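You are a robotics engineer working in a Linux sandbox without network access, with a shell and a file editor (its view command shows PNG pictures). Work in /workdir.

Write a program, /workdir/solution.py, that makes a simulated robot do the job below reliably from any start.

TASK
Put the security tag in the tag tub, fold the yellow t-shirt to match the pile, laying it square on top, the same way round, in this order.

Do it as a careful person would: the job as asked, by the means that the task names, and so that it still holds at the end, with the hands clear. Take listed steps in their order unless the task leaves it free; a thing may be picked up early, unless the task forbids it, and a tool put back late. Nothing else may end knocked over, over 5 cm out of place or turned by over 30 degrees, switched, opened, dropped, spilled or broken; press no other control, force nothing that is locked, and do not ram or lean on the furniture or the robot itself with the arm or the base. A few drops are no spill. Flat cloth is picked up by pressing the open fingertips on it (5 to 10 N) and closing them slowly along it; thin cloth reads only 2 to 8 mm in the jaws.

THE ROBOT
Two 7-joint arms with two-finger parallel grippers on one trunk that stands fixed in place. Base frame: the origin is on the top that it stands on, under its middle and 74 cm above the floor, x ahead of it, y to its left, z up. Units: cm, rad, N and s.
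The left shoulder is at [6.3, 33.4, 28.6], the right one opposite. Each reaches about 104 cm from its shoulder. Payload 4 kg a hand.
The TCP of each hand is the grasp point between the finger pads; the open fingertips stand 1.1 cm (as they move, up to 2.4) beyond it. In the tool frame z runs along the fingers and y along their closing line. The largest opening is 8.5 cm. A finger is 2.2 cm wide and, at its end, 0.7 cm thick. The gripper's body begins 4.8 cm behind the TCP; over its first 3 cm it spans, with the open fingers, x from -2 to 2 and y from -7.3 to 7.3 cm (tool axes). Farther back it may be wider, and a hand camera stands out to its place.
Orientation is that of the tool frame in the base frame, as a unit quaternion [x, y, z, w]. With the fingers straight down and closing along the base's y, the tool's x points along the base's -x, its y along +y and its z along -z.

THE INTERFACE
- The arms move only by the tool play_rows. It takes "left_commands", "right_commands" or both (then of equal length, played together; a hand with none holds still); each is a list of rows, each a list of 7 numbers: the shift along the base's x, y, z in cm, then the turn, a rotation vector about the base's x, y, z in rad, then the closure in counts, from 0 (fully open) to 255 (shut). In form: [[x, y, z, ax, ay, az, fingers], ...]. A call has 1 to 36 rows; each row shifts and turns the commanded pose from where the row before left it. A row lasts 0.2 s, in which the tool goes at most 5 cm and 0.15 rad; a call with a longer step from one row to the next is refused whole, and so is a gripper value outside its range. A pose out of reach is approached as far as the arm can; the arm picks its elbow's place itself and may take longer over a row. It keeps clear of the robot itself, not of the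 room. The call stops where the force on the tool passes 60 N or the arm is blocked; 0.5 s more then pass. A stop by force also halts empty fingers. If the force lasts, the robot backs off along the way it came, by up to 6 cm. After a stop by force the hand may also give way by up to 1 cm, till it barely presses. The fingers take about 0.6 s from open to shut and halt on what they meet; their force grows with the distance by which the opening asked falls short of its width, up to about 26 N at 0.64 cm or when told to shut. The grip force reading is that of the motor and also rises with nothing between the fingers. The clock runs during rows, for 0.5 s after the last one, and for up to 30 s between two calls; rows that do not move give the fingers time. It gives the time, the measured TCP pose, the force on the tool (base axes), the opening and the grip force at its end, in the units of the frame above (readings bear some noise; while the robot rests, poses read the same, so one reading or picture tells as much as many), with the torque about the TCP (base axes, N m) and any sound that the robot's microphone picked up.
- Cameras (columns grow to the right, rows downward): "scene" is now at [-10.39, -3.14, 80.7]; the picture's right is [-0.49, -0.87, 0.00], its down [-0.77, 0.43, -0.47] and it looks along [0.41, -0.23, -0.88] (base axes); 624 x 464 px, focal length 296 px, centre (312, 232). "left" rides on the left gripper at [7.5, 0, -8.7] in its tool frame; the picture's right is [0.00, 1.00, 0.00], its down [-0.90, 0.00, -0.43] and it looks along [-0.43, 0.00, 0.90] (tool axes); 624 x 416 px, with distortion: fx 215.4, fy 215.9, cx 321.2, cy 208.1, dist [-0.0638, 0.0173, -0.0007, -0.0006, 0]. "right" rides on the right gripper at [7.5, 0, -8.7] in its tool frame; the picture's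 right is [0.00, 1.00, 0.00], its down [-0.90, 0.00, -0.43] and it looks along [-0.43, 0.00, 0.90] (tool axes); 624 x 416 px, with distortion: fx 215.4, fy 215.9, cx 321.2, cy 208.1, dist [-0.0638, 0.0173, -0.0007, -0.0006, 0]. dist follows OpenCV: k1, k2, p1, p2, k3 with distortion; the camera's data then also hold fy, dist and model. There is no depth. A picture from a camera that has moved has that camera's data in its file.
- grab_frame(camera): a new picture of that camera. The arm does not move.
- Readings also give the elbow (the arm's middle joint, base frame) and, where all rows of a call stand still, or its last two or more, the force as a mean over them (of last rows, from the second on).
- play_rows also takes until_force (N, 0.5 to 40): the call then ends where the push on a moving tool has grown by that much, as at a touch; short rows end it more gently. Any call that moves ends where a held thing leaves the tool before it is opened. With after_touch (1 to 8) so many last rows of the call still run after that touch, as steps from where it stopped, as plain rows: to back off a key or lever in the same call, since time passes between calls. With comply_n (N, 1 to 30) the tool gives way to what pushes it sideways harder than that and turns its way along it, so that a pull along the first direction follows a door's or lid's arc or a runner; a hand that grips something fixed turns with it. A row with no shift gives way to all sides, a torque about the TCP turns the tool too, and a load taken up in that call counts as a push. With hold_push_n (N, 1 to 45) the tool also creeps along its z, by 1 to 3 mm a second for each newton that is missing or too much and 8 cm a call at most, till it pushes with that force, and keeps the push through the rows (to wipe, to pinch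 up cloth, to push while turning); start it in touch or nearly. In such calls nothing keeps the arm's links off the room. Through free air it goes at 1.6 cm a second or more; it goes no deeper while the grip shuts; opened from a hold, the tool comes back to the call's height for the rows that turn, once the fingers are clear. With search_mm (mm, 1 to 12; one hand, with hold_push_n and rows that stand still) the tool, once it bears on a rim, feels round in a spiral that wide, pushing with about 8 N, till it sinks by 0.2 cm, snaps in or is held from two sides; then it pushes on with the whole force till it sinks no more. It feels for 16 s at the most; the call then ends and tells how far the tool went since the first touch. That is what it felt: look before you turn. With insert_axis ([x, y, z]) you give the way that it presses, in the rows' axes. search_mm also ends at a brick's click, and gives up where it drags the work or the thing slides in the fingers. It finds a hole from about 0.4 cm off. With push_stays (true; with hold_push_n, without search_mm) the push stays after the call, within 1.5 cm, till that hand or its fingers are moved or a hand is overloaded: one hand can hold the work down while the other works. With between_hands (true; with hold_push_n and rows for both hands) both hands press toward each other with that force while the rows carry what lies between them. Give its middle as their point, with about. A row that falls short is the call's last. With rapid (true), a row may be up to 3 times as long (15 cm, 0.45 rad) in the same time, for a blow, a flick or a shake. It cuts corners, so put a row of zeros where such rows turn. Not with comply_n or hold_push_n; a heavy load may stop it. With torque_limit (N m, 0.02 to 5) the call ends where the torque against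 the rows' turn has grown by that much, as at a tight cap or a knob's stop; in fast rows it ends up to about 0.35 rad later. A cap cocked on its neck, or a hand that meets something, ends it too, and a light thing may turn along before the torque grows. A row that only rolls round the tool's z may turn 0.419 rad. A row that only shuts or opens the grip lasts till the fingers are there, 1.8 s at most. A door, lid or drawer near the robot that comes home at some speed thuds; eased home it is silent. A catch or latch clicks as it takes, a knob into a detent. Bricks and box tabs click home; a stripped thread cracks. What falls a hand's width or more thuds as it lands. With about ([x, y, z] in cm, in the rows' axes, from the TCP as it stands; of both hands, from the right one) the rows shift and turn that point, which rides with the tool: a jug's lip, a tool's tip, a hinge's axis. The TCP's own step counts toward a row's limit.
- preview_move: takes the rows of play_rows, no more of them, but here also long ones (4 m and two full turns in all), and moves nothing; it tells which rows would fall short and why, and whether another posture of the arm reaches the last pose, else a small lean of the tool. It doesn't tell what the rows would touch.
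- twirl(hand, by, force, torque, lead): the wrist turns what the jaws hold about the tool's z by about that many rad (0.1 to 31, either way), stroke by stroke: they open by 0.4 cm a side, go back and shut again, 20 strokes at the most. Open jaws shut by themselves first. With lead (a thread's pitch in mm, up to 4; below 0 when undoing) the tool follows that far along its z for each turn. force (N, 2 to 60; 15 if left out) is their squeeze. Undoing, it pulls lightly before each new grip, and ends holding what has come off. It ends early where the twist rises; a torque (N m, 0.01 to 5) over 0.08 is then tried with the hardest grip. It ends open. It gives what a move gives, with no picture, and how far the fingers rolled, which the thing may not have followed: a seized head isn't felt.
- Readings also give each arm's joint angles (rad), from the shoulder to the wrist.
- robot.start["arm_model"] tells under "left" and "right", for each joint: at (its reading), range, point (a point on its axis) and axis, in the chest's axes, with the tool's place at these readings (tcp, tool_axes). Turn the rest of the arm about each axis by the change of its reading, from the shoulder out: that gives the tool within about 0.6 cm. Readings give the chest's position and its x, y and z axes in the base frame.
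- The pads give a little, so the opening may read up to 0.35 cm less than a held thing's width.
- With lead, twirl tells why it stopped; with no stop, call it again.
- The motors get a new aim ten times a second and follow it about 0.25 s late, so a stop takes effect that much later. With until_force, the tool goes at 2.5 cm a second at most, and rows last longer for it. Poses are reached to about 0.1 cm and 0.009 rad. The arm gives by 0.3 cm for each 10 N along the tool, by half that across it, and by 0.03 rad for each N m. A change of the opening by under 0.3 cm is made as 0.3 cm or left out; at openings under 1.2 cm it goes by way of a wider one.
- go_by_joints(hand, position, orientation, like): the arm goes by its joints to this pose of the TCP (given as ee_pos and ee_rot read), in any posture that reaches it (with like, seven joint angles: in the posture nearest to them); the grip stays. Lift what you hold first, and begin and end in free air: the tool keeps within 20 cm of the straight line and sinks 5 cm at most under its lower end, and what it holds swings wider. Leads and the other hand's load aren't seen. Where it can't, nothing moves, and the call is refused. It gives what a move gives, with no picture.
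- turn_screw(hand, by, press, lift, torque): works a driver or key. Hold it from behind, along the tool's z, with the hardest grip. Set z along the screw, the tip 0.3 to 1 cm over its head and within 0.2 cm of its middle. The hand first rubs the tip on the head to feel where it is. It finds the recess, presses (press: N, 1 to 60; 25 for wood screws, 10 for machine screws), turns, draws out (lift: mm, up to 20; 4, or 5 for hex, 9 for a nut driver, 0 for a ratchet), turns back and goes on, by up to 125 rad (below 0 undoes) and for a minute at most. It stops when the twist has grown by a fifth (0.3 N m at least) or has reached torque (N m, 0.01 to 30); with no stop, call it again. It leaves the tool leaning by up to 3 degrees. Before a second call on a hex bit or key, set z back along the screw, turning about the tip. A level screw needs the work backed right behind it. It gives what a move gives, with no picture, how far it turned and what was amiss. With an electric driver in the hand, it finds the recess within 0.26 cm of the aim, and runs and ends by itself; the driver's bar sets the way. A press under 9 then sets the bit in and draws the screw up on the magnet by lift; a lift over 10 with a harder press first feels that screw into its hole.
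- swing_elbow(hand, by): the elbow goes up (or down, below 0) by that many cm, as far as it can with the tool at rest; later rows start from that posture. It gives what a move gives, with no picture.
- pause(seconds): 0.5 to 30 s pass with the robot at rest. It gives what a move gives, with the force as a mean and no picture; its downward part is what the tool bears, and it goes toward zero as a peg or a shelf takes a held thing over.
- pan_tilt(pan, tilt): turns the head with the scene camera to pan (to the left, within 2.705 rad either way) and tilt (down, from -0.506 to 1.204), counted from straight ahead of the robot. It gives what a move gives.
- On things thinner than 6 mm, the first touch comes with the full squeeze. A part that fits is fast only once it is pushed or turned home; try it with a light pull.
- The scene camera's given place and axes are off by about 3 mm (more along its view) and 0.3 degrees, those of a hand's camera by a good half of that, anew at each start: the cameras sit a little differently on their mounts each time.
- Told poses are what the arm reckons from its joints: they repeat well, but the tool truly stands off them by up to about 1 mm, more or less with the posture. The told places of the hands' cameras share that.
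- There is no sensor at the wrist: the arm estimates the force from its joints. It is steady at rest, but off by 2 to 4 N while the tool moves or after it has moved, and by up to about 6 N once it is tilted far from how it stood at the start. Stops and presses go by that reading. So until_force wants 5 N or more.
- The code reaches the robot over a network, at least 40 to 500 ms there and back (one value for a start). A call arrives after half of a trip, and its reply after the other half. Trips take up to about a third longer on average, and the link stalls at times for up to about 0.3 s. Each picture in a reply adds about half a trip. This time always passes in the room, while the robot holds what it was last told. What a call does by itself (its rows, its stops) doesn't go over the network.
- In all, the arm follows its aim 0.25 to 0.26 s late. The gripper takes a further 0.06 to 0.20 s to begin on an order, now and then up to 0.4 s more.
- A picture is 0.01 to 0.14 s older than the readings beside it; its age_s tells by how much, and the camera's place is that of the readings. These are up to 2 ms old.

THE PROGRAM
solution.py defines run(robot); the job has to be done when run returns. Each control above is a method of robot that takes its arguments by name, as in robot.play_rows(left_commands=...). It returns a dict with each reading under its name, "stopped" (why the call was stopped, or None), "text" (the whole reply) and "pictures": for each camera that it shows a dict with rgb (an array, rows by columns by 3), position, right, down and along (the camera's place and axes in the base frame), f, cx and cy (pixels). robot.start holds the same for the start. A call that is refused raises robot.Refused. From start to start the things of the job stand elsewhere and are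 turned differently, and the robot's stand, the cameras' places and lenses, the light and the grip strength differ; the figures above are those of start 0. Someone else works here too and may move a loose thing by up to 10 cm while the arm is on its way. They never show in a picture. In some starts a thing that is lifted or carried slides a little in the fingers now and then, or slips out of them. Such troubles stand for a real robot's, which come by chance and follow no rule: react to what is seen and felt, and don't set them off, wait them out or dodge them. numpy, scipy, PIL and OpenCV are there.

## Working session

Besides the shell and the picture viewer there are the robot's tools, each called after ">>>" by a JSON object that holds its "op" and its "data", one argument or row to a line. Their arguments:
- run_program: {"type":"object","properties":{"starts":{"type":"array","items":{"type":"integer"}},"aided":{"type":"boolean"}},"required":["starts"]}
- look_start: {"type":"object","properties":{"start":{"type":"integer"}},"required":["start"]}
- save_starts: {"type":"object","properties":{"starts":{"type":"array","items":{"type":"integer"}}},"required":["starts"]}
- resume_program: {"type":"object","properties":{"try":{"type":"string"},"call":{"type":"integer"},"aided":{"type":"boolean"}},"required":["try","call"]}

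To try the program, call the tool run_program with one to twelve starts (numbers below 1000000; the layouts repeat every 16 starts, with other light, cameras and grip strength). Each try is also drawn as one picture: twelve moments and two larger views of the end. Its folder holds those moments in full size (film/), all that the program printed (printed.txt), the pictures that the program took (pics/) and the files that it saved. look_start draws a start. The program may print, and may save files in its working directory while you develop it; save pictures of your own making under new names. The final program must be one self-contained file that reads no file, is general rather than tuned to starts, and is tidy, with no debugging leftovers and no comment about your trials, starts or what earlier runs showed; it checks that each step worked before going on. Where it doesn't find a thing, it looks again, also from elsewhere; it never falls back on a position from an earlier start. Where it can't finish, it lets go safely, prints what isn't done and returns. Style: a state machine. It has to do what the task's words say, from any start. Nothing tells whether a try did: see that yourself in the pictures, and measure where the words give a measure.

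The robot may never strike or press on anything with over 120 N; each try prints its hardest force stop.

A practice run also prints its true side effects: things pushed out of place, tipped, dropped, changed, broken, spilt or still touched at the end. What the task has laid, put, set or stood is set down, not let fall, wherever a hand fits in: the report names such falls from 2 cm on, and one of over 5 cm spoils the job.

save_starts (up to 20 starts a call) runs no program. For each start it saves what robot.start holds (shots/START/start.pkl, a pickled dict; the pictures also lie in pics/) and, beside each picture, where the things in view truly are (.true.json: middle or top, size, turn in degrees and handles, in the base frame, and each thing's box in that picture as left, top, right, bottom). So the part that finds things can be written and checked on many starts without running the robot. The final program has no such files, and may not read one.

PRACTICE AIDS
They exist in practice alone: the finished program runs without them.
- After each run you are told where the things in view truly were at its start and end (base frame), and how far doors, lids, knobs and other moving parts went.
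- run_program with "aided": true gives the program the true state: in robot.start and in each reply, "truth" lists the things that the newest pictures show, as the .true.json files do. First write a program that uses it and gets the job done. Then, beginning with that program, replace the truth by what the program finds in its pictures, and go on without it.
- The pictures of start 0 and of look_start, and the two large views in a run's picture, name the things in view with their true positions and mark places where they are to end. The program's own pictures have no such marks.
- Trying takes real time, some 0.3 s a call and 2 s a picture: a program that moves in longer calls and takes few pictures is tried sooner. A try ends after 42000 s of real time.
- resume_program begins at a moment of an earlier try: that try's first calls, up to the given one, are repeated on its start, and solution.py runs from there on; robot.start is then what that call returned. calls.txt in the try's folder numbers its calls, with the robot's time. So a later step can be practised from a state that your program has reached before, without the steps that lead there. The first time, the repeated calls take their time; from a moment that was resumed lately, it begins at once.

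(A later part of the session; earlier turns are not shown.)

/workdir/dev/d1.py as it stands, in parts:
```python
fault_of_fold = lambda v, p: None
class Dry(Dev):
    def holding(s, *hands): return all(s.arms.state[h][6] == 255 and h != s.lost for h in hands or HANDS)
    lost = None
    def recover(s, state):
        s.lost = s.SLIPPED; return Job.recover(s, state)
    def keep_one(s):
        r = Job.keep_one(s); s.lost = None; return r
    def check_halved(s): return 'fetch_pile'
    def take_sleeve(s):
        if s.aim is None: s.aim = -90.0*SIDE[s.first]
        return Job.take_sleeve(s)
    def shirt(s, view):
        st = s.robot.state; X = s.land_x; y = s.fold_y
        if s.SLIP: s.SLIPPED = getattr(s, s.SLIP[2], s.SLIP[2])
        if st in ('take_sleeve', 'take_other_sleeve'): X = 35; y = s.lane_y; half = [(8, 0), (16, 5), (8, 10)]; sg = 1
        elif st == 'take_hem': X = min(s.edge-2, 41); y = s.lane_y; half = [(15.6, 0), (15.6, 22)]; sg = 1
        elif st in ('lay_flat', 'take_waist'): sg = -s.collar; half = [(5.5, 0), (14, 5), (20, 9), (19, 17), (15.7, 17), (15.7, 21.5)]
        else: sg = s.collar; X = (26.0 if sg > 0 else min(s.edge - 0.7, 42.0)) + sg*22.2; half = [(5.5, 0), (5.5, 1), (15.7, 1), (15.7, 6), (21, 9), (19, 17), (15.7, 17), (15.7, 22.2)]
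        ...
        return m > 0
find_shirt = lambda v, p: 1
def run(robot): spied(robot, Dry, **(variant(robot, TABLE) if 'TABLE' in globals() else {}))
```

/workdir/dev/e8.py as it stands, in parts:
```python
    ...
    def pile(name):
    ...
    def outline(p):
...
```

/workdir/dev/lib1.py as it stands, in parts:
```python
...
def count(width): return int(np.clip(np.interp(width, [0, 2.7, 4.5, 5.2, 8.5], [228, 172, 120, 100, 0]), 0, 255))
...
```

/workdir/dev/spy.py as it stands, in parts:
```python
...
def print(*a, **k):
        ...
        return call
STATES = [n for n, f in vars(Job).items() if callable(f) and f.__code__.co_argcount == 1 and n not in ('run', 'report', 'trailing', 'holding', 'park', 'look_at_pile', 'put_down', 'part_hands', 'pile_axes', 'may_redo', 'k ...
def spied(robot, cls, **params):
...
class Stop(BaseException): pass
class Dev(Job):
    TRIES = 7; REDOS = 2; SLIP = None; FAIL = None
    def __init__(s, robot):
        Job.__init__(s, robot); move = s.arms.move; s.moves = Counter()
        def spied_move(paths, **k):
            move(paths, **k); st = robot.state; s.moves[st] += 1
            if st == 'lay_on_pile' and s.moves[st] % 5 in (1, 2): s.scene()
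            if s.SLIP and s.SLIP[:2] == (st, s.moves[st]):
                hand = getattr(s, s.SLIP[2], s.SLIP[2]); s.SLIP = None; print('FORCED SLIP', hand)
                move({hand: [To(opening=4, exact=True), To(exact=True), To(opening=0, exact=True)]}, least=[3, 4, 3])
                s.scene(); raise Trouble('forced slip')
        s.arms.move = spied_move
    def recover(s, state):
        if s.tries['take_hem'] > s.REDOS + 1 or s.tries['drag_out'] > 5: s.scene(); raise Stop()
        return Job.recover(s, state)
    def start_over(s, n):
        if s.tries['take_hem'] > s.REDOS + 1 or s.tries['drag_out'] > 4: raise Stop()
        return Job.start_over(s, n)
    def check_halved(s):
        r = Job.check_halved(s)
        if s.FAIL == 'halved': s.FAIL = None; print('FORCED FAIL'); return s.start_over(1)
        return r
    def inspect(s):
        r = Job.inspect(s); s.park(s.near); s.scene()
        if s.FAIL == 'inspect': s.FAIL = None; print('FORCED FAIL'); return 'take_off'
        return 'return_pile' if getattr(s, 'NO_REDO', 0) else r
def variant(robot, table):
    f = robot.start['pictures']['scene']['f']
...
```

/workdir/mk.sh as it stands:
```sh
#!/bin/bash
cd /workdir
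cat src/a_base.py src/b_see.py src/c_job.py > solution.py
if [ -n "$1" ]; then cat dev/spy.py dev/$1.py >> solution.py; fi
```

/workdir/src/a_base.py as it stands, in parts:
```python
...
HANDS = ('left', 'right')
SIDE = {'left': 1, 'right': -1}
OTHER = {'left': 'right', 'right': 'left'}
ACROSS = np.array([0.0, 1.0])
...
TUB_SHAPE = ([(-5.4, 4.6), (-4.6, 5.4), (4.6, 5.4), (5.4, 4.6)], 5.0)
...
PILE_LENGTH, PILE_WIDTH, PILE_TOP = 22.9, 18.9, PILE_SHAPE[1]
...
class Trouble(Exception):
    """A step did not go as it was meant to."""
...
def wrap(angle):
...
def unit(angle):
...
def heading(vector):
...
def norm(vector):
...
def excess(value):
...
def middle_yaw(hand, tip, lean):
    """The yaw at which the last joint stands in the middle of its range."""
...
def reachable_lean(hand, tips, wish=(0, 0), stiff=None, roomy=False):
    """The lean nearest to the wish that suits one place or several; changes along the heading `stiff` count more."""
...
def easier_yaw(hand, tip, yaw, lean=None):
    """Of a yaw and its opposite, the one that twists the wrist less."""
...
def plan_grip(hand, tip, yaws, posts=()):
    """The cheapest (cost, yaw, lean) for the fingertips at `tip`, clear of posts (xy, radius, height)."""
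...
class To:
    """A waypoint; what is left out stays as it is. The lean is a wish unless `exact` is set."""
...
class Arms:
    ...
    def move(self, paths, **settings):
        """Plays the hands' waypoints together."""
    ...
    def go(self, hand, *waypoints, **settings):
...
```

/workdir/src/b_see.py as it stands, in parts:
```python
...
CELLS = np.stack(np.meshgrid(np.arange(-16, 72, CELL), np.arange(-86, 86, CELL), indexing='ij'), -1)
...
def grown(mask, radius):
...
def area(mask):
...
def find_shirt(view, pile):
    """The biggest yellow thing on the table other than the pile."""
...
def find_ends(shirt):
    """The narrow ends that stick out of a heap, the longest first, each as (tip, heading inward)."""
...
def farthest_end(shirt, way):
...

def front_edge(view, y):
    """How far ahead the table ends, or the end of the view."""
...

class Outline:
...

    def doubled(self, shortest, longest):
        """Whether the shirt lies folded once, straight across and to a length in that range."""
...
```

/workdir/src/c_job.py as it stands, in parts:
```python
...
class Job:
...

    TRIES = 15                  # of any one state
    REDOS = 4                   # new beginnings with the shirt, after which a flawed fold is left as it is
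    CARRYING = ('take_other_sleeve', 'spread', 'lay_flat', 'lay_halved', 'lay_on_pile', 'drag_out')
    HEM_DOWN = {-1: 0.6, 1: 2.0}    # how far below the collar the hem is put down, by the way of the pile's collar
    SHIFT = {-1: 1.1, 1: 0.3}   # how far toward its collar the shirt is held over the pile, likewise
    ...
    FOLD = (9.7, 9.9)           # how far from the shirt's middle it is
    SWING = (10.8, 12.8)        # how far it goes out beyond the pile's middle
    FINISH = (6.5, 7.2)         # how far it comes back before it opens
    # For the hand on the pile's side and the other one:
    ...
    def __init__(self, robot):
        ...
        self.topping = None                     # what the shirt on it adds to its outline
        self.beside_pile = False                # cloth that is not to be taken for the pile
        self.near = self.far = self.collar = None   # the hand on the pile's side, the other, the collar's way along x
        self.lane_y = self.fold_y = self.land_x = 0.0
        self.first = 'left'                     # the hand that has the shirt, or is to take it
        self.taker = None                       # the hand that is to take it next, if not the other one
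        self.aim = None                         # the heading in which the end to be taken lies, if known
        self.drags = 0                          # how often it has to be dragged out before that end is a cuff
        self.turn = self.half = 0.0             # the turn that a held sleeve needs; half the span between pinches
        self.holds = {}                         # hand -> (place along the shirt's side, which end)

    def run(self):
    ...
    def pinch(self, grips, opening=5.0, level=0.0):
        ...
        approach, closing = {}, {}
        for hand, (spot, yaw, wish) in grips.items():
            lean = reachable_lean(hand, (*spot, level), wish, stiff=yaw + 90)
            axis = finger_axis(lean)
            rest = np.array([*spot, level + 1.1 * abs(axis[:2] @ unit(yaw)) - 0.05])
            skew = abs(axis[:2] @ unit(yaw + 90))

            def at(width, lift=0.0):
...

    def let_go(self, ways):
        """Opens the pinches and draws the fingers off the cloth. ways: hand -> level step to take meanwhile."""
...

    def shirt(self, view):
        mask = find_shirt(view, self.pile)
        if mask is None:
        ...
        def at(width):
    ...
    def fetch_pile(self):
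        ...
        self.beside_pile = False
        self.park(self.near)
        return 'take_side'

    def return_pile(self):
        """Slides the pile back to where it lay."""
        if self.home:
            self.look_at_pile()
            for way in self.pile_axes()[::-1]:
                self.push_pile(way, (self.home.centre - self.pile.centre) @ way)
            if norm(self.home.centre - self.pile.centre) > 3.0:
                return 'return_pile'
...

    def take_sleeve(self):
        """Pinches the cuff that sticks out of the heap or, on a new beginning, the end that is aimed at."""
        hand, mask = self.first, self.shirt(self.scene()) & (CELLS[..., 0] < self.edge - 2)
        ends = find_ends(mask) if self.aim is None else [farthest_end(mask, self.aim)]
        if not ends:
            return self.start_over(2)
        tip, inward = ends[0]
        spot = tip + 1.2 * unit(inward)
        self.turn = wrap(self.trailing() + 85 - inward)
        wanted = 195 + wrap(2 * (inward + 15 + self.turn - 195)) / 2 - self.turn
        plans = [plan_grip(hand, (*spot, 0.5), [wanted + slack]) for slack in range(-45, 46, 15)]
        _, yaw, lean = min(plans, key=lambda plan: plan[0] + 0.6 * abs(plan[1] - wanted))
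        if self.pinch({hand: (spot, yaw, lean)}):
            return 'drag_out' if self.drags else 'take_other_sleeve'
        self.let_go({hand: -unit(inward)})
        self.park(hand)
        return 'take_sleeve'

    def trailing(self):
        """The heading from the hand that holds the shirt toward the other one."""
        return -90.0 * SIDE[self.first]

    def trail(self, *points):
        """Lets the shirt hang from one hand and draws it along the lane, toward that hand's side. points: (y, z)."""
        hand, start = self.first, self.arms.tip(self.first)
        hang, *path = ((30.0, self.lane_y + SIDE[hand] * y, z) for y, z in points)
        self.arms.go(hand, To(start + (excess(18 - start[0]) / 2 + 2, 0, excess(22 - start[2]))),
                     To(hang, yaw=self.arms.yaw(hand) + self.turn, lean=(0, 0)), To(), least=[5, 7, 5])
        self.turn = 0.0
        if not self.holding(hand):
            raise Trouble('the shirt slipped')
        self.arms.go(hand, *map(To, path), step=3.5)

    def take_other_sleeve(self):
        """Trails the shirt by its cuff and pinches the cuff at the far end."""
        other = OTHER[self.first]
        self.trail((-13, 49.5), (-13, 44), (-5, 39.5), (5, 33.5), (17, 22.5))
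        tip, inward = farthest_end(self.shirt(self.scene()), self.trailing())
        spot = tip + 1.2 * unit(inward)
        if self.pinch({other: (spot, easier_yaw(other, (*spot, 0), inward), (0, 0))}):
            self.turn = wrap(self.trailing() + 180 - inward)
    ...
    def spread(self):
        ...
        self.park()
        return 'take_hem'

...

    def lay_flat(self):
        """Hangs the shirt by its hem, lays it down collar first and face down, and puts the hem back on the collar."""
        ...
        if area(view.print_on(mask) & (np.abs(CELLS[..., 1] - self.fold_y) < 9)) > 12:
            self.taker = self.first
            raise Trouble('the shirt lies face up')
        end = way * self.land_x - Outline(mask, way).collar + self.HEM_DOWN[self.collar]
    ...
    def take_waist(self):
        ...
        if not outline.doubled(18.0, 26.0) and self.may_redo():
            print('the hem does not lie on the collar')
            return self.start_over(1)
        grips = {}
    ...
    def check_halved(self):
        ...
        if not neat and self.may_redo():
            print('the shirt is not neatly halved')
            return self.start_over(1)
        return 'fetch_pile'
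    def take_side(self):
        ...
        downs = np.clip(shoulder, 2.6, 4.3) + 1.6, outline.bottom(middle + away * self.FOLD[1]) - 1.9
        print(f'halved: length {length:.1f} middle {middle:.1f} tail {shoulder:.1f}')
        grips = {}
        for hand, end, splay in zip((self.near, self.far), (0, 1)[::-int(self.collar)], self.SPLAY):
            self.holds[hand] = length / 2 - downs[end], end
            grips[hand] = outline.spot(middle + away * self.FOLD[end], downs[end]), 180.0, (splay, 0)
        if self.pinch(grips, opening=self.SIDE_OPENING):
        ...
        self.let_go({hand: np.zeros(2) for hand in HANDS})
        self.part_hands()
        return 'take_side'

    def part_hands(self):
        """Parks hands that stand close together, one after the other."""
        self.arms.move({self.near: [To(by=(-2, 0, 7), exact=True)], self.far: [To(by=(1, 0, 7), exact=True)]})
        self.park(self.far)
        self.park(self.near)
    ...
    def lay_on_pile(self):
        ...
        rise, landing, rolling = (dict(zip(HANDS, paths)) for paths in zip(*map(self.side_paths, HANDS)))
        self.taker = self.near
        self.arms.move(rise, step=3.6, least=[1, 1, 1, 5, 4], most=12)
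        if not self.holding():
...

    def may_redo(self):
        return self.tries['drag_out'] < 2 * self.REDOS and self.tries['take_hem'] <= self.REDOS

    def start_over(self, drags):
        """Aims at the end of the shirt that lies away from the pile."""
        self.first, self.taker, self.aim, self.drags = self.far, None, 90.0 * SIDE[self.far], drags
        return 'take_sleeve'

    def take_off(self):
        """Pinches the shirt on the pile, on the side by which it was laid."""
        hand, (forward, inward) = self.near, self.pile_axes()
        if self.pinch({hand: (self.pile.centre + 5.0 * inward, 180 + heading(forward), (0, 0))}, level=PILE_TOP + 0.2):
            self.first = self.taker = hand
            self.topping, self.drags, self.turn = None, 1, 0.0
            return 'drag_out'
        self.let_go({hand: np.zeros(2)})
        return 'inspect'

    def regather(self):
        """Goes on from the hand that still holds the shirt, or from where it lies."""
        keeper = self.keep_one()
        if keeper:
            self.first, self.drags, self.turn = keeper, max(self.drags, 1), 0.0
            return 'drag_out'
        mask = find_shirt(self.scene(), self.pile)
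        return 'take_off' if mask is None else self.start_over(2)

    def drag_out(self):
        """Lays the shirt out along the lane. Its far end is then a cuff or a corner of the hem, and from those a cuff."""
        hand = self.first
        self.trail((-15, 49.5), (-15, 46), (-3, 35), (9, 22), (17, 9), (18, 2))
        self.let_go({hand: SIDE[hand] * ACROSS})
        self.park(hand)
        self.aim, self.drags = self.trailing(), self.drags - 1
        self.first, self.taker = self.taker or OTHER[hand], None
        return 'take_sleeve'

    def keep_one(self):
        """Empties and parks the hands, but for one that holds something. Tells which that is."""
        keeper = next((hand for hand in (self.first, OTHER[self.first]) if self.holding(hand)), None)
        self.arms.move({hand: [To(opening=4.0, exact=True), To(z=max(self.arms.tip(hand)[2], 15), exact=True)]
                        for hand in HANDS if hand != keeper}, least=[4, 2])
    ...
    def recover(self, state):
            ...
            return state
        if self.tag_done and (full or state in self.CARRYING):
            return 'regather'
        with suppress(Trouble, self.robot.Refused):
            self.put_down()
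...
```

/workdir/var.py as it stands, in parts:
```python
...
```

```bash
cd /workdir; rm -rf src_022; cp -r src src_022; python - <<'E'
import re
p='src/c_job.py'; s=open(p).read()
def rep(a,b,cnt=1):
    global s
    assert s.count(a)>=1, a
    s=s.replace(a,b,cnt)
def between(a,b,new):
    global s
    i=s.index(a); j=s.index(b,i); s=s[:i]+new+s[j:]

rep("""    TRIES = 15                  # of any one state
    REDOS = 4                   # new beginnings with the shirt, after which a flawed fold is left as it is
    CARRYING = ('take_other_sleeve', 'spread', 'lay_flat', 'lay_halved', 'lay_on_pile', 'drag_out')
""","""    TRIES = 20                  # of any one state
    REDOS = 4                   # new beginnings with the shirt, after which a flawed fold is left as it is
    # The states that carry the shirt, and for those of both hands the one that takes hold of it anew.
    CARRYING = {'trail': None, 'change_ends': None, 'spread': None, 'open_out': 'take_corners',
                'lay_flat': 'take_corners', 'lay_halved': 'take_waist', 'lay_on_pile': 'check_halved'}
""")
rep("SWING = (10.8, 12.8) ","SWING = (11.6, 14.2) ")
rep("FINISH = (6.5, 7.2) ","FINISH = (6.1, 6.9) ")
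rep("""        self.taker = None                       # the hand that is to take it next, if not the other one
        self.aim = None                         # the heading in which the end to be taken lies, if known
        self.drags = 0                          # how often it has to be dragged out before that end is a cuff
""","""        self.mirrored = False                   # that hand has the side that belongs to the other one
        self.aim = None                         # the heading in which the end to be taken lies, if known
        self.doubled = False                    # the shirt lies folded once, and is to be opened by its sleeves
        self.openings = 0                       # how often in a row it was opened out by two corners
        self.pinched = {}                       # hand -> where it last took hold
        self.resume = None                      # the state that follows once the shirt is put back
""")
rep("""        for hand, (spot, yaw, wish) in grips.items():
            lean = reachable_lean(hand, (*spot, level), wish, stiff=yaw + 90)
""","""        for hand, (spot, yaw, wish) in grips.items():
            if spot[0] > self.wall - 8.5:
                raise Trouble('there is no room for the hand')
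            self.pinched[hand] = np.array([*spot, level])
            lean = reachable_lean(hand, (*spot, level), wish, stiff=yaw + 90)
""")
rep("""    def shirt(self, view):
""","""    def in_lane(self, hand, x, out, z):
        \"\"\"A place over the lane, that far toward the hand's own side.\"\"\"
        return x, SIDE[hand] * max(SIDE[hand] * self.lane_y + out, -20.0), z

    def shirt(self, view):
""")
rep("""        self.beside_pile = False
        self.park(self.near)
        return 'take_side'
""","""        self.park(self.near)
        return 'take_side'
""")
rep("""        if self.home:
            self.look_at_pile()
""","""        if self.home:
            shirt = None if self.topping else find_shirt(self.scene(), self.pile)
            self.beside_pile = shirt is not None and grown(shirt, 1.3)
            self.look_at_pile()
""")
between("    def take_sleeve(self):","    def lay_flat(self):",'''    def take_sleeve(self):
        """Pinches the cuff that sticks out of the heap or, on a new beginning, the end that is aimed at."""
        hand, mask = self.first, self.shirt(self.scene())
        within = mask & (CELLS[..., 0] < min(self.edge - 2, self.wall - 11))
        if not within.any():
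            raise Trouble('the shirt is out of reach')
        ends = find_ends(within) if self.aim is None else []
        tip, inward = ends[0] if ends else farthest_end(within, self.aim or 0.0)
        spot = tip + 1.2 * unit(inward)
        self.turn = wrap(self.trailing() + 85 - inward)
        wanted = 195 + wrap(2 * (inward + 15 + self.turn - 195)) / 2 - self.turn
        posts = [(self.tub.centre, 7.0, TUB_SHAPE[1]), (self.pile.centre, 10.0, PILE_TOP)]
        plans = [plan_grip(hand, (*spot, 0.5), [wanted + slack], posts) for slack in range(-90, 91, 15)]
        _, yaw, lean = min(plans, key=lambda plan: plan[0] + abs(plan[1] - wanted) * 0.6
                           + excess(abs(plan[1] - wanted) - 45))
        if self.pinch({hand: (spot, yaw, lean)}):
            return 'trail'
        self.let_go({hand: -unit(inward)})
        self.park(hand)
        return 'take_sleeve'

    def trailing(self):
        """The heading from the hand that holds the shirt toward the other one."""
        return -90.0 * SIDE[self.first]

    def trail(self):
        """Lets the shirt hang from one hand and draws it along the lane, toward that hand's side."""
        hand, start = self.first, self.arms.tip(self.first)
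        hang, *path = (self.in_lane(hand, 30.0, out, z)
                       for out, z in ((-13, 49.5), (-13, 44), (-5, 39.5), (5, 33.5), (17, 22.5)))
        self.arms.go(hand, To(start + (excess(18 - start[0]) / 2 + 2, 0, excess(22 - start[2]))),
                     To(hang, yaw=self.arms.yaw(hand) + self.turn, lean=(0, 0)), To(), least=[5, 7, 5])
        if not self.holding(hand):
            raise Trouble('the shirt slipped')
        self.arms.go(hand, *map(To, path), step=3.5)
        return 'take_other_sleeve'

    def take_other_sleeve(self):
        """Pinches the far end of the trailed shirt, unless it hangs in a bundle or the wrong way round."""
        other, held = OTHER[self.first], self.arms.tip(self.first)[:2]
        mask = find_shirt(self.scene(), self.pile)
        tip, inward = (held, 0.0) if mask is None else farthest_end(mask, self.trailing())
        self.tail = norm(tip - held)
        if self.mirrored or self.tail < 22.5:
            return 'change_ends'
        spot = tip + 1.2 * unit(inward)
        if self.pinch({other: (spot, easier_yaw(other, (*spot, 0), inward), (0, 0))}):
            self.turn = wrap(self.trailing() + 180 - inward)
            return 'spread'
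        self.let_go({other: -unit(inward)})
        self.park(other)
        return 'take_other_sleeve'

    def spread(self):
        """Stretches the shirt between its cuffs and lays it down, hem first."""
        first, second = self.first, OTHER[self.first]
        hang, landing = self.laying(33.5, 20.0, {first: 0.0, second: 6.5})
        paths = {}
        for hand, z, out, turn in ((first, 31, 17, -90.0), (second, 20, 14, self.turn)):
            middle = middle_yaw(hand, hang[hand], np.zeros(2))
            yaw = middle + np.clip(wrap(self.arms.yaw(hand) + turn - middle), -100, 100)
            paths[hand] = [To(self.in_lane(hand, 31, out, z), lean=(0, 0)), To(hang[hand], yaw=yaw), To()]
        self.arms.move(paths, step=4, least=[1, 1, 3])
        self.openings = 0
        return self.lay_out(landing)

    def laying(self, height, half, lifts):
        """Where the hands hang up a shirt of that height, and their paths that lay it down toward the robot."""
        ahead = min(self.edge - 2.0, 41.0)
        points = ((-1.5, height, 1, 1), (-0.5, height - 6, 1, 1), (4.5, height - 10.5, 1, 1), (13, height - 15, 1, 1),
                  (19, height - 20.5, 0.85, 0.8), (21, height / 2 - 10, 0.35, 0.4), (21.5, 1.5, 0, 0))
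        places = {hand: [(ahead - back, self.lane_y + SIDE[hand] * (half - (1 - wide) * excess(half - 14)),
                          z + share * lifts[hand]) for back, z, wide, share in points] for hand in HANDS}
        return ({hand: places[hand][0] for hand in HANDS},
                {hand: [To(place, lean=(0, 0)) for place in places[hand][1:]] for hand in HANDS})

    def lay_out(self, landing):
        if not self.holding():
            raise Trouble('the shirt slipped')
        self.arms.move(landing, step=3.5)
        self.let_go({hand: 0.5 * SIDE[hand] * ACROSS for hand in HANDS})
        self.park()
        self.doubled = False
        return 'take_corners'

    def take_corners(self):
        """Pinches the front corners, which are the hem's if the shirt lies flat; of a doubled shirt, the cuffs."""
        mask = self.shirt(self.scene())
        ways = {hand: SIDE[hand] * (90.0 if self.doubled else 38.7) for hand in HANDS}
        corners = {hand: corner_of(mask, way) for hand, way in ways.items()}
        span = corners['left'] - corners['right']
        flat = not self.doubled and lies_flat(mask, corners)
        if not flat and (self.openings >= 2 or area(mask) < 500 or span[1] < 18):
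            return self.start_over()
        along = span / norm(span)
        outward = np.array([along[1], -along[0]]) * (not self.doubled)
        self.half = norm(span) / 2 - 1.3
        grips = {hand: (corners[hand] - 1.4 * SIDE[hand] * along - 0.8 * outward,
                        heading(SIDE[hand] * along) if norm(span) > 26 else 180.0, (0, 0)) for hand in HANDS}
        if self.pinch(grips):
            return 'lay_flat' if flat else 'open_out'
        self.let_go({hand: outward for hand in HANDS})
        self.part_hands()
        return 'take_corners'

''')
rep("""            self.taker = self.first
            raise Trouble('the shirt lies face up')""","""            self.mirrored = True
            raise Trouble('the shirt lies face up')""")
rep("""            print('the hem does not lie on the collar')
            return self.start_over(1)""","""            return self.unfold('the hem does not lie on the collar')""")
rep("""            print('the shirt is not neatly halved')
            return self.start_over(1)""","""            return self.unfold('the shirt is not neatly halved')""")
rep("""        print(f'halved: length {length:.1f} middle {middle:.1f} tail {shoulder:.1f}')
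        grips = {}
""","""        middles = middle + 0.75 * outline.neck(middle), middle
        print(f'halved: length {length:.1f} middle {middle:.1f} tail {shoulder:.1f} neck {middles[0] - middle:.1f}')
        grips = {}
""")
rep("outline.spot(middle + away * self.FOLD[end], downs[end])","outline.spot(middles[end] + away * self.FOLD[end], downs[end])")
rep("""        self.taker = self.near
        self.arms.move(rise,""","""        self.arms.move(rise,""")
rep("""        self.taker = None
        self.part_hands()
        return 'inspect'""","""        self.part_hands()
        return 'inspect'""")
between("    def may_redo(self):","    def keep_one(self):",'''    def may_redo(self):
        return self.tries['lay_flat'] <= self.REDOS

    def unfold(self, reason):
        """Has a doubled shirt taken by its cuffs, so that it falls open."""
        print(reason)
        self.doubled, self.openings = True, 0
        return 'take_corners'

    def start_over(self):
        """Has the shirt taken by its foremost end."""
        self.aim, self.mirrored, self.doubled = 0.0, False, False
        return 'take_sleeve'

    def open_out(self):
        """Lifts the shirt by two corners, pulls them apart till it is taut and lays it down again."""
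        self.openings += 1
        height, level = 35.0 if self.doubled else 41.0, dict.fromkeys(HANDS, 0.0)
        narrow, wide = (self.laying(height, half, level)[0] for half in (self.half, 23.0))
        self.arms.move({hand: [To(by=(0, 0, 12)), To(narrow[hand], yaw=180 - 90 * SIDE[hand] * (self.half > 11.7),
                                                     lean=(0, 0))] for hand in HANDS}, step=4)
        self.arms.move({hand: [To(wide[hand])] for hand in HANDS}, step=1.0, until_force=6)
        half = (self.arms.tip('left') - self.arms.tip('right'))[1] / 2 - 0.7
        return self.lay_out(self.laying(height, half, level)[1])

    def change_ends(self):
        """Lays the trailed shirt down, to go on from its far end."""
        hand = self.first
        self.arms.go(hand, To(self.in_lane(hand, 30, min(self.tail - 3, 17), 21)), To(self.in_lane(hand, 30, 18, 2)),
                     step=3.5)
        self.let_go({hand: SIDE[hand] * ACROSS})
        self.park(hand)
        self.aim = self.trailing()
        self.first, self.mirrored = hand if self.mirrored else OTHER[hand], False
        return 'take_sleeve'

    def take_off(self):
        """Pinches the shirt on the pile, on the side by which it was laid."""
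        hand, (forward, inward) = self.near, self.pile_axes()
        if self.pinch({hand: (self.pile.centre + 5.0 * inward, 180 + heading(forward), (0, 0))}, level=PILE_TOP + 0.2):
            self.first, self.mirrored, self.topping, self.turn = hand, True, None, 0.0
            return 'trail'
        self.let_go({hand: np.zeros(2)})
        return 'inspect'

    def put_back(self):
        """Sets the shirt down where it was pinched a moment ago."""
        self.arms.move({hand: [To(self.pinched[hand] + (0, 0, 1.5))] for hand in HANDS}, step=2.0)
        self.let_go({hand: np.zeros(2) for hand in HANDS})
        self.part_hands()
        return self.resume

    def regather(self):
        """Goes on from the hand that still holds the shirt, or from where it lies."""
        keeper = self.keep_one()
        if keeper:
            self.first, self.turn = keeper, 0.0
            return 'trail'
        return 'take_off' if find_shirt(self.scene(), self.pile) is None else self.start_over()

''')
rep("""        if self.tag_done and (full or state in self.CARRYING):
            return 'regather'
""","""        self.resume = self.CARRYING.get(state)
        if self.resume and all(norm(self.arms.tip(hand) - self.pinched[hand]) < 13 for hand in HANDS):
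            return 'put_back'
        if state == 'lay_on_pile':
            self.mirrored = not self.holding(self.far)
        if self.tag_done and (full or state in self.CARRYING):
            return 'regather'
""")
rep("""        keeper = next((hand for hand in (self.first, OTHER[self.first]) if self.holding(hand)), None)
""","""        keeper = next((hand for hand in (self.first, OTHER[self.first]) if self.holding(hand)), None)
""")
rep("""        self.turn = self.half = 0.0             # the turn that a held sleeve needs; half the span between pinches
""","""        self.turn = self.half = 0.0             # the turn that a held sleeve needs; half the span between pinches
        self.tail = 0.0                         # how far the trailed shirt reaches from the hand
""")
rep("""        self.arms.move({self.near: [To(by=(-2, 0, 7), exact=True)], self.far: [To(by=(1, 0, 7), exact=True)]})
""","""        self.arms.move({self.near: [To(by=(-2, 0, 7), exact=True)], self.far: [To(by=(1, 0, 7), exact=True)]})
""")
s=s.replace("'take_hem'","'take_corners'")
open(p,'w').write(s)

p='src/b_see.py'; s=open(p).read()
rep('''def front_edge(view, y):''','''def corner_of(shirt, way):
    points = CELLS[shirt]
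    reach = points @ unit(way)
    return points[reach > reach.max() - 0.24].mean(0)


def lies_flat(shirt, corners):
    """Whether the front corners are those of a hem that lies straight, with the body square behind it."""
    hem = corners['left'] - corners['right']
    offsets = CELLS - (corners['left'] + corners['right']) / 2
    behind, aside = offsets @ unit(heading(hem) + 90), np.abs(offsets @ unit(heading(hem)))
    body = (aside < norm(hem) / 2) & (behind > 0) & (behind < 11)
    return (26 < norm(hem) < 34 and abs(hem[0]) < 10 and area(shirt) > 620
            and area(body & ~shirt) < 20 and area(shirt & (behind < 11) & ~body) < 70)


def front_edge(view, y):''')
rep('''    def doubled(self, shortest, longest):''','''    def neck(self, middle):
        """How far beside that middle the collar lies, going by its two ends; 0 if they are not clear."""
        ends = []
        for side in (1, -1):
            out = side * (self.across - middle)
            height = np.where((out > 2) & (out < 9), 0.15 * out - self.down, -99)
            ends.append(out[height > height.max() - 0.3].mean())
        return (ends[0] - ends[1]) / 2 if 9.6 < sum(ends) < 12.5 else 0.0

    def doubled(self, shortest, longest):''')
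open(p,'w').write(s)
E
grep -n "taker\|drags\|drag_out\|take_hem" src/*.py; sed -n '/def keep_one/,/def report/p' src/c_job.py
```

```text
    def keep_one(self):
        """Empties and parks the hands, but for one that holds something. Tells which that is."""
        keeper = next((hand for hand in (self.first, OTHER[self.first]) if self.holding(hand)), None)
        self.arms.move({hand: [To(opening=4.0, exact=True), To(z=max(self.arms.tip(hand)[2], 15), exact=True)]
                        for hand in HANDS if hand != keeper}, least=[4, 2])
        for hand in sorted(HANDS, key=lambda hand: -self.arms.tip(hand)[0]):
            if hand == keeper:
                self.arms.go(hand, To(z=max(self.arms.tip(hand)[2], 25)),
                             To((34, self.lane_y + 12 * SIDE[hand], 42), lean=(0, 0)), most=12)
            else:
                self.park(hand)
        return keeper

    def put_down(self):
        """Sets down what a hand still holds, and parks the hands."""
        hand = self.keep_one()
        if hand:
            self.arms.travel({hand: To((30, self.lane_y) if self.tag_done else self.tag.centre, z=15)})
            self.arms.go(hand, To(z=0.8), step=1.0, until_force=7)
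            self.arms.go(hand, To(opening=7.0, exact=True), To(z=15), least=[4, 1])
            self.park(hand)

    def recover(self, state):
        """Names the state with which to go on after a trouble."""
        full = any(map(self.holding, HANDS))
        if state == 'place_tag' and full:
            return state
        self.resume = self.CARRYING.get(state)
        if self.resume and all(norm(self.arms.tip(hand) - self.pinched[hand]) < 13 for hand in HANDS):
            return 'put_back'
        if state == 'lay_on_pile':
            self.mirrored = not self.holding(self.far)
        if self.tag_done and (full or state in self.CARRYING):
            return 'regather'
        with suppress(Trouble, self.robot.Refused):
            self.put_down()
        return state if self.tag_done else 'survey'

    # -------- ending

    def give_up(self, state):
        print(f'{state}: no success in {self.TRIES} tries')
        with suppress(Trouble, self.robot.Refused):
            self.put_down()
        return {'finish': None, 'return_pile': 'finish'}.get(state, 'return_pile')

    def finish(self):
        self.park()

    def report(self):
```

```bash
cd /workdir; python - <<'E'
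p='src/c_job.py'; s=open(p).read()
def rep(a,b,cnt=1):
    global s
    assert s.count(a)>=1, a
    s=s.replace(a,b,cnt)
rep('''    def let_go(self, ways):''','''    def check_hang(self, *hands):
        """Makes sure that the lifted shirt is still held. From here on it can't be put back as it lay."""
        self.pinched = {}
        if not self.holding(*hands):
            raise Trouble('the shirt slipped')

    def let_go(self, ways):''')
rep("""        if not self.holding(hand):
            raise Trouble('the shirt slipped')
""","""        self.check_hang(hand)
""")
rep("""        if not self.holding():
            raise Trouble('the shirt slipped')
        self.arms.move(landing, step=3.5)""","""        self.check_hang()
        self.arms.move(landing, step=3.5)""")
for w in ('hem','waist','side'):
    rep(f"""        if not self.holding():
            raise Trouble('the {w} slipped')
""","""        self.check_hang()
""")
rep("""        if self.resume and all(norm(self.arms.tip(hand) - self.pinched[hand]) < 13 for hand in HANDS):
""","""        if self.resume and self.pinched and all(norm(self.arms.tip(h) - self.pinched[h]) < 13 for h in HANDS):
""")
rep("""            self.mirrored = not self.holding(self.far)
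""","""            self.first, self.mirrored = self.far, not self.holding(self.far)
""")
open(p,'w').write(s)

p='dev/spy.py'; s=open(p).read()
rep("'keep_one', 'trail')","'keep_one', 'start_over', 'check_hang')")
i=s.index('class Dev(Job):'); j=s.index('def variant')
s=s[:i]+'''class Dev(Job):
    REDOS = 5; PLAN = (); HOURS = 2.7; WATCH = 1
    def __init__(s, robot):
        Job.__init__(s, robot); move = s.arms.move; s.moves = Counter(); s.done = 0; s.t0 = _time.time()
        def spied_move(paths, **k):
            st = robot.state; key = st, s.tries[st]; s.moves[key] += 1; due = s.PLAN[s.done] if s.done < len(s.PLAN) else ()
            if _time.time() - s.t0 > s.HOURS * 3600 and st in ('trail', 'open_out', 'lay_flat'): raise Stop()
            low = due[:2] == (st, 0) and s.moves[key] == 1
            move({h: [To(by=(0, 0, 7), exact=True)] for h in paths}, step=3) if low else move(paths, **k)
            if s.WATCH and st == 'lay_on_pile' and s.moves[key] in (2,): s.scene()
            if low or due[:2] == (st, s.moves[key]):
                hands = [getattr(s, h, h) for h in due[2:]]; s.done += 1; s.SLIPPED = hands; print('FORCED SLIP', *hands)
                move({hand: [To(opening=4, exact=True), To(exact=True), To(opening=0, exact=True)] for hand in hands}, least=[3, 3, 3])
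                raise Trouble('forced slip')
        s.arms.move = spied_move
    def due(s, what):
        if s.done < len(s.PLAN) and s.PLAN[s.done] == what: s.done += 1; print('FORCED FAIL'); return True
    def take_waist(s):
        return s.unfold('forced') if s.due('waist') else Job.take_waist(s)
    def check_halved(s):
        r = Job.check_halved(s)
        return s.unfold('forced') if r == 'fetch_pile' and s.due('halved') else r
    def inspect(s):
        r = Job.inspect(s); s.park(s.near); s.scene()
        if s.due('inspect'): return 'take_off'
        return 'return_pile' if getattr(s, 'NO_REDO', 0) else r
'''+s[j:]
open(p,'w').write(s)

p='dev/d1.py'; s=open(p).read()
i=s.index('class Dry'); j=s.index('    def shirt(')
s=s[:i]+'''class Dry(Dev):
    def holding(s, *hands): return all(s.arms.state[h][6] == 255 and h not in s.SLIPPED for h in hands or HANDS)
    SLIPPED = ()
    def pinch(s, *a, **k):
        s.SLIPPED = (); return Job.pinch(s, *a, **k)
    def check_halved(s): return s.unfold('forced') if s.due('halved') else 'fetch_pile'
    def take_sleeve(s):
        if s.aim is None: s.aim = -90.0*SIDE[s.first]
        return Job.take_sleeve(s)
'''+s[j:]
rep("        if s.SLIP: s.SLIPPED = getattr(s, s.SLIP[2], s.SLIP[2])\n","")
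rep("if st in ('take_sleeve', 'take_other_sleeve'): X = 35; y = s.lane_y; half = [(8, 0), (16, 5), (8, 10)]","if st in ('take_sleeve', 'take_other_sleeve', 'regather'): X = 35; y = s.lane_y; half = [(8, 0), (14, 5), (8, 10)]")
rep("elif st == 'take_hem':","elif st == 'take_corners' and not s.doubled:")
rep("('lay_flat', 'take_waist')","('lay_flat', 'take_waist', 'take_corners')")
rep("find_shirt = lambda v, p: 1","find_shirt = lambda v, p: JOB.shirt(v)")
open(p,'w').write(s)
E
cat dev/mkvar.py; cat > plan.py <<'E'
from var import write
write([(336,{'PLAN':(('trail',1,'first'),('lay_flat',1,'left'))}),(337,{'PLAN':(('spread',1,'right'),'waist','halved')}),(338,{'PLAN':(('trail',1,'first'),('lay_halved',0,'right'),('lay_halved',1,'left'))}),
(339,{'PLAN':(('lay_flat',1,'right'),'waist',('lay_on_pile',0,'far'))}),(340,{'PLAN':(('lay_flat',1,'left','right'),'halved')}),(342,{'PLAN':(('spread',1,'left'),('lay_halved',1,'right'))}),
(343,{'PLAN':(('lay_flat',0,'left'),('lay_flat',1,'right'),('lay_halved',1,'left'))}),(344,{'PLAN':(('trail',1,'first'),'halved')}),(345,{'PLAN':('waist',('lay_on_pile',1,'far'))}),
(346,{'PLAN':('halved',('lay_on_pile',1,'near'))}),(347,{'PLAN':(('spread',1,'left','right'),('lay_flat',1,'left'))}),(351,{'PLAN':('inspect',)})])
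E
```

```text
# usage: mkvar.py name "start:dict(...)" ... ; writes a table keyed by scene focal length
import sys, pickle
def table(pairs):
    out = {}
    for s, d in pairs:
        f = pickle.load(open(f'/workdir/shots/{s}/start.pkl','rb'))['pictures']['scene']['f']
        assert all(abs(f-g) > 1e-4 for g in out), s
        out[float(f)] = d
    return out
```

>>> {"op": "save_starts", "data": {
  "starts": [336,337,338,339,340,342,343,344,345,346,347,351]
}}

```text
shots/336: start.pkl, pics/000_scene.true.json, pics/000_right.true.json, pics/000_left.true.json
shots/337: start.pkl, pics/000_scene.true.json, pics/000_right.true.json, pics/000_left.true.json
shots/338: start.pkl, pics/000_scene.true.json, pics/000_right.true.json, pics/000_left.true.json
shots/339: start.pkl, pics/000_scene.true.json, pics/000_right.true.json, pics/000_left.true.json
shots/340: start.pkl, pics/000_scene.true.json, pics/000_right.true.json, pics/000_left.true.json
shots/342: start.pkl, pics/000_scene.true.json, pics/000_right.true.json, pics/000_left.true.json
shots/343: start.pkl, pics/000_scene.true.json, pics/000_right.true.json, pics/000_left.true.json
shots/344: start.pkl, pics/000_scene.true.json, pics/000_right.true.json, pics/000_left.true.json
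shots/345: start.pkl, pics/000_scene.true.json, pics/000_right.true.json, pics/000_left.true.json
shots/346: start.pkl, pics/000_scene.true.json, pics/000_right.true.json, pics/000_left.true.json
shots/347: start.pkl, pics/000_scene.true.json, pics/000_right.true.json, pics/000_left.true.json
shots/351: start.pkl, pics/000_scene.true.json, pics/000_right.true.json, pics/000_left.true.json
```

```bash
cd /workdir; python plan.py; ./mk.sh d1; head -1 dev/d2.py >> solution.py; cd dev; timeout 550 python mock.py 336 337 338 339 340 342 343 344 345 346 347 351 2>&1 | grep -v "survey YAW\|CLEARANCE [01]\|NOTE ...._tag\|NOTE place_tag" | sed 's/ q\[[^]]*\]//g; s/survey take_tag place_tag check_tag plan_lane//; s/take_sleeve trail take_other_sleeve spread/STO/g' | cut -c1-300 | head -60
```

```text
===== 336 t 253  take_sleeve trail regather STO take_corners lay_flat regather trail take_other_sleeve spread take_corners lay_flat take_waist lay_halved check_halved fetch_pile take_side lay_on_pile inspect return_pile finish
===== 337 t 365  STO regather trail take_other_sleeve spread take_corners lay_flat take_waist take_corners open_out take_corners lay_flat take_waist lay_halved check_halved take_corners open_out take_corners lay_flat take_waist lay_halved check_halved fetch_pile take_side lay_on_pile inspect return_
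   NOTE spread YAW left 130 YAW left 140 | #41 t=87.8 real=0   l [16.0,14.5,1.5] 259 [-4,8] F0 w0.3 n16 r [16.0,-13.5,1.5] 270 [-4,-6] F0 w0.3 q[-0.8,0.7,-1.5,1
   NOTE spread YAW left 140 | #42 t=89.7 real=0   l [16.4,14.9,10.5] 259 [-4,8] F0 w5 n7 r [16.4,-14.1,10.6] 270 [-4,-6] F0 w5 q[-0.8,0.7,-1.5,1.6,
   NOTE spread YAW left 130 YAW left 140 | #43 t=94.8 real=0   l [40.0,58.0,28.0] 195 [0,0] F0 w5 n23 r [40.0,-58.0,28.0] 165 [0,0] F0 w5 q[-0.8,0.7,-1.5,1.6,0.7
===== 338 t 298  take_sleeve trail regather STO take_corners lay_flat take_waist lay_halved put_back take_waist lay_halved regather trail take_other_sleeve spread take_corners lay_flat take_waist lay_halved check_halved fetch_pile take_side lay_on_pile inspect return_pile finish
   NOTE spread YAW right -130 YAW right -140 | #33 t=79.3 real=0   l [19.5,11.7,1.5] 90 [-2,0] F0 w0.3 n16 r [19.5,-16.3,1.5] 100 [-2,-8] F0 w0.3 q[0.8,0.3,0.1,1.3,-
   NOTE spread YAW right -130 YAW right -140 | #34 t=81.2 real=0   l [19.7,12.8,10.6] 90 [-2,0] F0 w5 n7 r [19.7,-16.7,10.5] 100 [-2,-8] F0 w5 q[0.8,0.3,0.1,1.3,-0.0
   NOTE spread YAW right -130 | #35 t=85.7 real=0   l [40.0,58.0,28.0] 195 [0,0] F0 w5 n20 r [40.0,-58.0,28.0] 165 [0,0] F0 w5 q[0.8,0.3,0.1,1.3,-0.0,
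===== 339 t 330  STO take_corners lay_flat regather trail take_other_sleeve spread take_corners lay_flat take_waist take_corners open_out take_corners lay_flat take_waist lay_halved check_halved fetch_pile take_side lay_on_pile put_back check_halved fetch_pile take_side lay_on_pile inspect return_pi
===== 340 t 340  STO take_corners lay_flat regather STO take_corners lay_flat take_waist lay_halved check_halved take_corners open_out take_corners lay_flat take_waist lay_halved check_halved fetch_pile take_side lay_on_pile inspect return_pile finish
===== 342 t 311  STO regather trail take_other_sleeve spread take_corners lay_flat take_waist lay_halved regather trail take_other_sleeve spread take_corners lay_flat take_waist lay_halved check_halved fetch_pile take_side lay_on_pile inspect return_pile finish
===== 343 t 349  STO take_corners lay_flat put_back take_corners lay_flat regather trail take_other_sleeve spread take_corners lay_flat take_waist lay_halved regather trail take_other_sleeve spread take_corners lay_flat take_waist lay_halved check_halved fetch_pile take_side lay_on_pile inspect retu
   NOTE lay_on_pile LEAN right 50 | #125 t=301.4 real=0   l [24.6,30.6,38.8] 193 [-8,4] F0 w0.3 n11 r [40.5,34.2,38.8] 193 [-2,54] F0 w0.3 q[-0.6,0.5,-1.
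   NOTE lay_on_pile LEAN right 50 | #129 t=309.7 real=0   l [24.4,31.4,17.5] 193 [-8,4] F0 w5 n7 r [41.4,29.8,15.4] 193 [-2,54] F0 w5 q[-0.6,0.5,-1.2,1.4
   NOTE lay_on_pile LEAN right 50 | #130 t=310.6 real=0   l [22.4,31.4,24.5] 193 [-8,4] F0 w5 n2 r [42.4,29.8,22.4] 193 [-2,54] F0 w5 q[-0.6,0.5,-1.2,1.4
   NOTE lay_on_pile LEAN right 50 | #131 t=315.1 real=0   r [40.0,-58.0,28.0] 165 [0,0] F0 w5 n20
===== 344 t 301  take_sleeve trail regather STO take_corners lay_flat take_waist lay_halved check_halved take_corners open_out take_corners lay_flat take_waist lay_halved check_halved fetch_pile take_side lay_on_pile inspect return_pile finish
===== 345 t 379  STO take_corners lay_flat take_waist take_corners open_out take_corners lay_flat take_waist lay_halved check_halved fetch_pile take_side lay_on_pile regather trail take_other_sleeve change_ends STO take_corners lay_flat take_waist lay_halved check_halved fetch_pile take_side lay_on_
   NOTE return_pile YAW right -130 YAW right -140 | #178 t=367.2 real=0   r [48.1,-53.2,15.0] 18 [-7,-2] F0 w5 n17
   NOTE return_pile YAW right -140 | #179 t=368.5 real=0   r [47.9,-53.2,-0.0] 18 [-7,-2] F0 w5 n4
   NOTE return_pile YAW right -130 YAW right -140 | #180 t=370.8 real=0   r [36.1,-57.1,0.1] 18 [-10,-3] F0 w5 n9
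   NOTE return_pile YAW right -130 | #181 t=371.5 real=0   r [38.5,-56.3,0.1] 18 [-10,-3] F0 w5 n1
   NOTE return_pile YAW right -130 | #182 t=372.8 real=0   r [39.0,-56.1,16.0] 18 [-10,-3] F0 w5 n4
===== 346 t 360  STO take_corners lay_flat take_waist lay_halved check_halved take_corners open_out take_corners lay_flat take_waist lay_halved check_halved fetch_pile take_side lay_on_pile regather trail take_other_sleeve spread take_corners lay_flat take_waist lay_halved check_halved fetch_pile ta
   NOTE spread YAW right -130 YAW right -140 | #100 t=245.1 real=0   l [19.5,12.0,1.5] 90 [0,2] F0 w0.3 n16 r [19.5,-16.0,1.5] 97 [-4,-6] F0 w0.3 q[-0.5,0.4,0.3,1.4,
   NOTE spread YAW right -130 YAW right -140 | #101 t=247.0 real=0   l [19.5,13.0,10.6] 90 [0,2] F0 w5 n7 r [19.9,-16.6,10.6] 97 [-4,-6] F0 w5 q[-0.5,0.4,0.3,1.4,-0.
   NOTE spread YAW right -130 | #102 t=251.5 real=0   l [40.0,58.0,28.0] 195 [0,0] F0 w5 n20 r [40.0,-58.0,28.0] 165 [0,0] F0 w5 q[-0.5,0.4,0.3,1.4,-0
===== 347 t 297  STO regather STO take_corners lay_flat regather trail take_other_sleeve spread take_corners lay_flat take_waist lay_halved check_halved fetch_pile take_side lay_on_pile inspect return_pile finish
===== 351 t 349  STO take_corners lay_flat take_waist lay_halved check_halved fetch_pile take_side lay_on_pile inspect take_off trail take_other_sleeve change_ends STO take_corners lay_flat take_waist lay_halved check_halved fetch_pile take_side lay_on_pile inspect return_pile finish
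   NOTE lay_halved STRAIN left 2 | #40 t=98.1 real=0   l [14.8,24.9,27.5] 90 [-24,0] F0 w0.3 n13 r [14.8,-3.9,27.5] 270 [-24,0] F0 w0.3 q[-0.2,0.3,-0.8,
   NOTE lay_halved STRAIN left 2 | #113 t=270.1 real=0   l [14.8,24.9,27.5] 90 [-24,0] F0 w0.3 n13 r [14.8,-3.9,27.5] 270 [-24,0] F0 w0.3 q[-0.2,0.3,-0.
```

```bash
cd /workdir; ./mk.sh d2; python -c "import solution"; tail -1 solution.py | cut -c1-150
```

```text
def run(robot): spied(robot, Dev, **variant(robot, TABLE))
```

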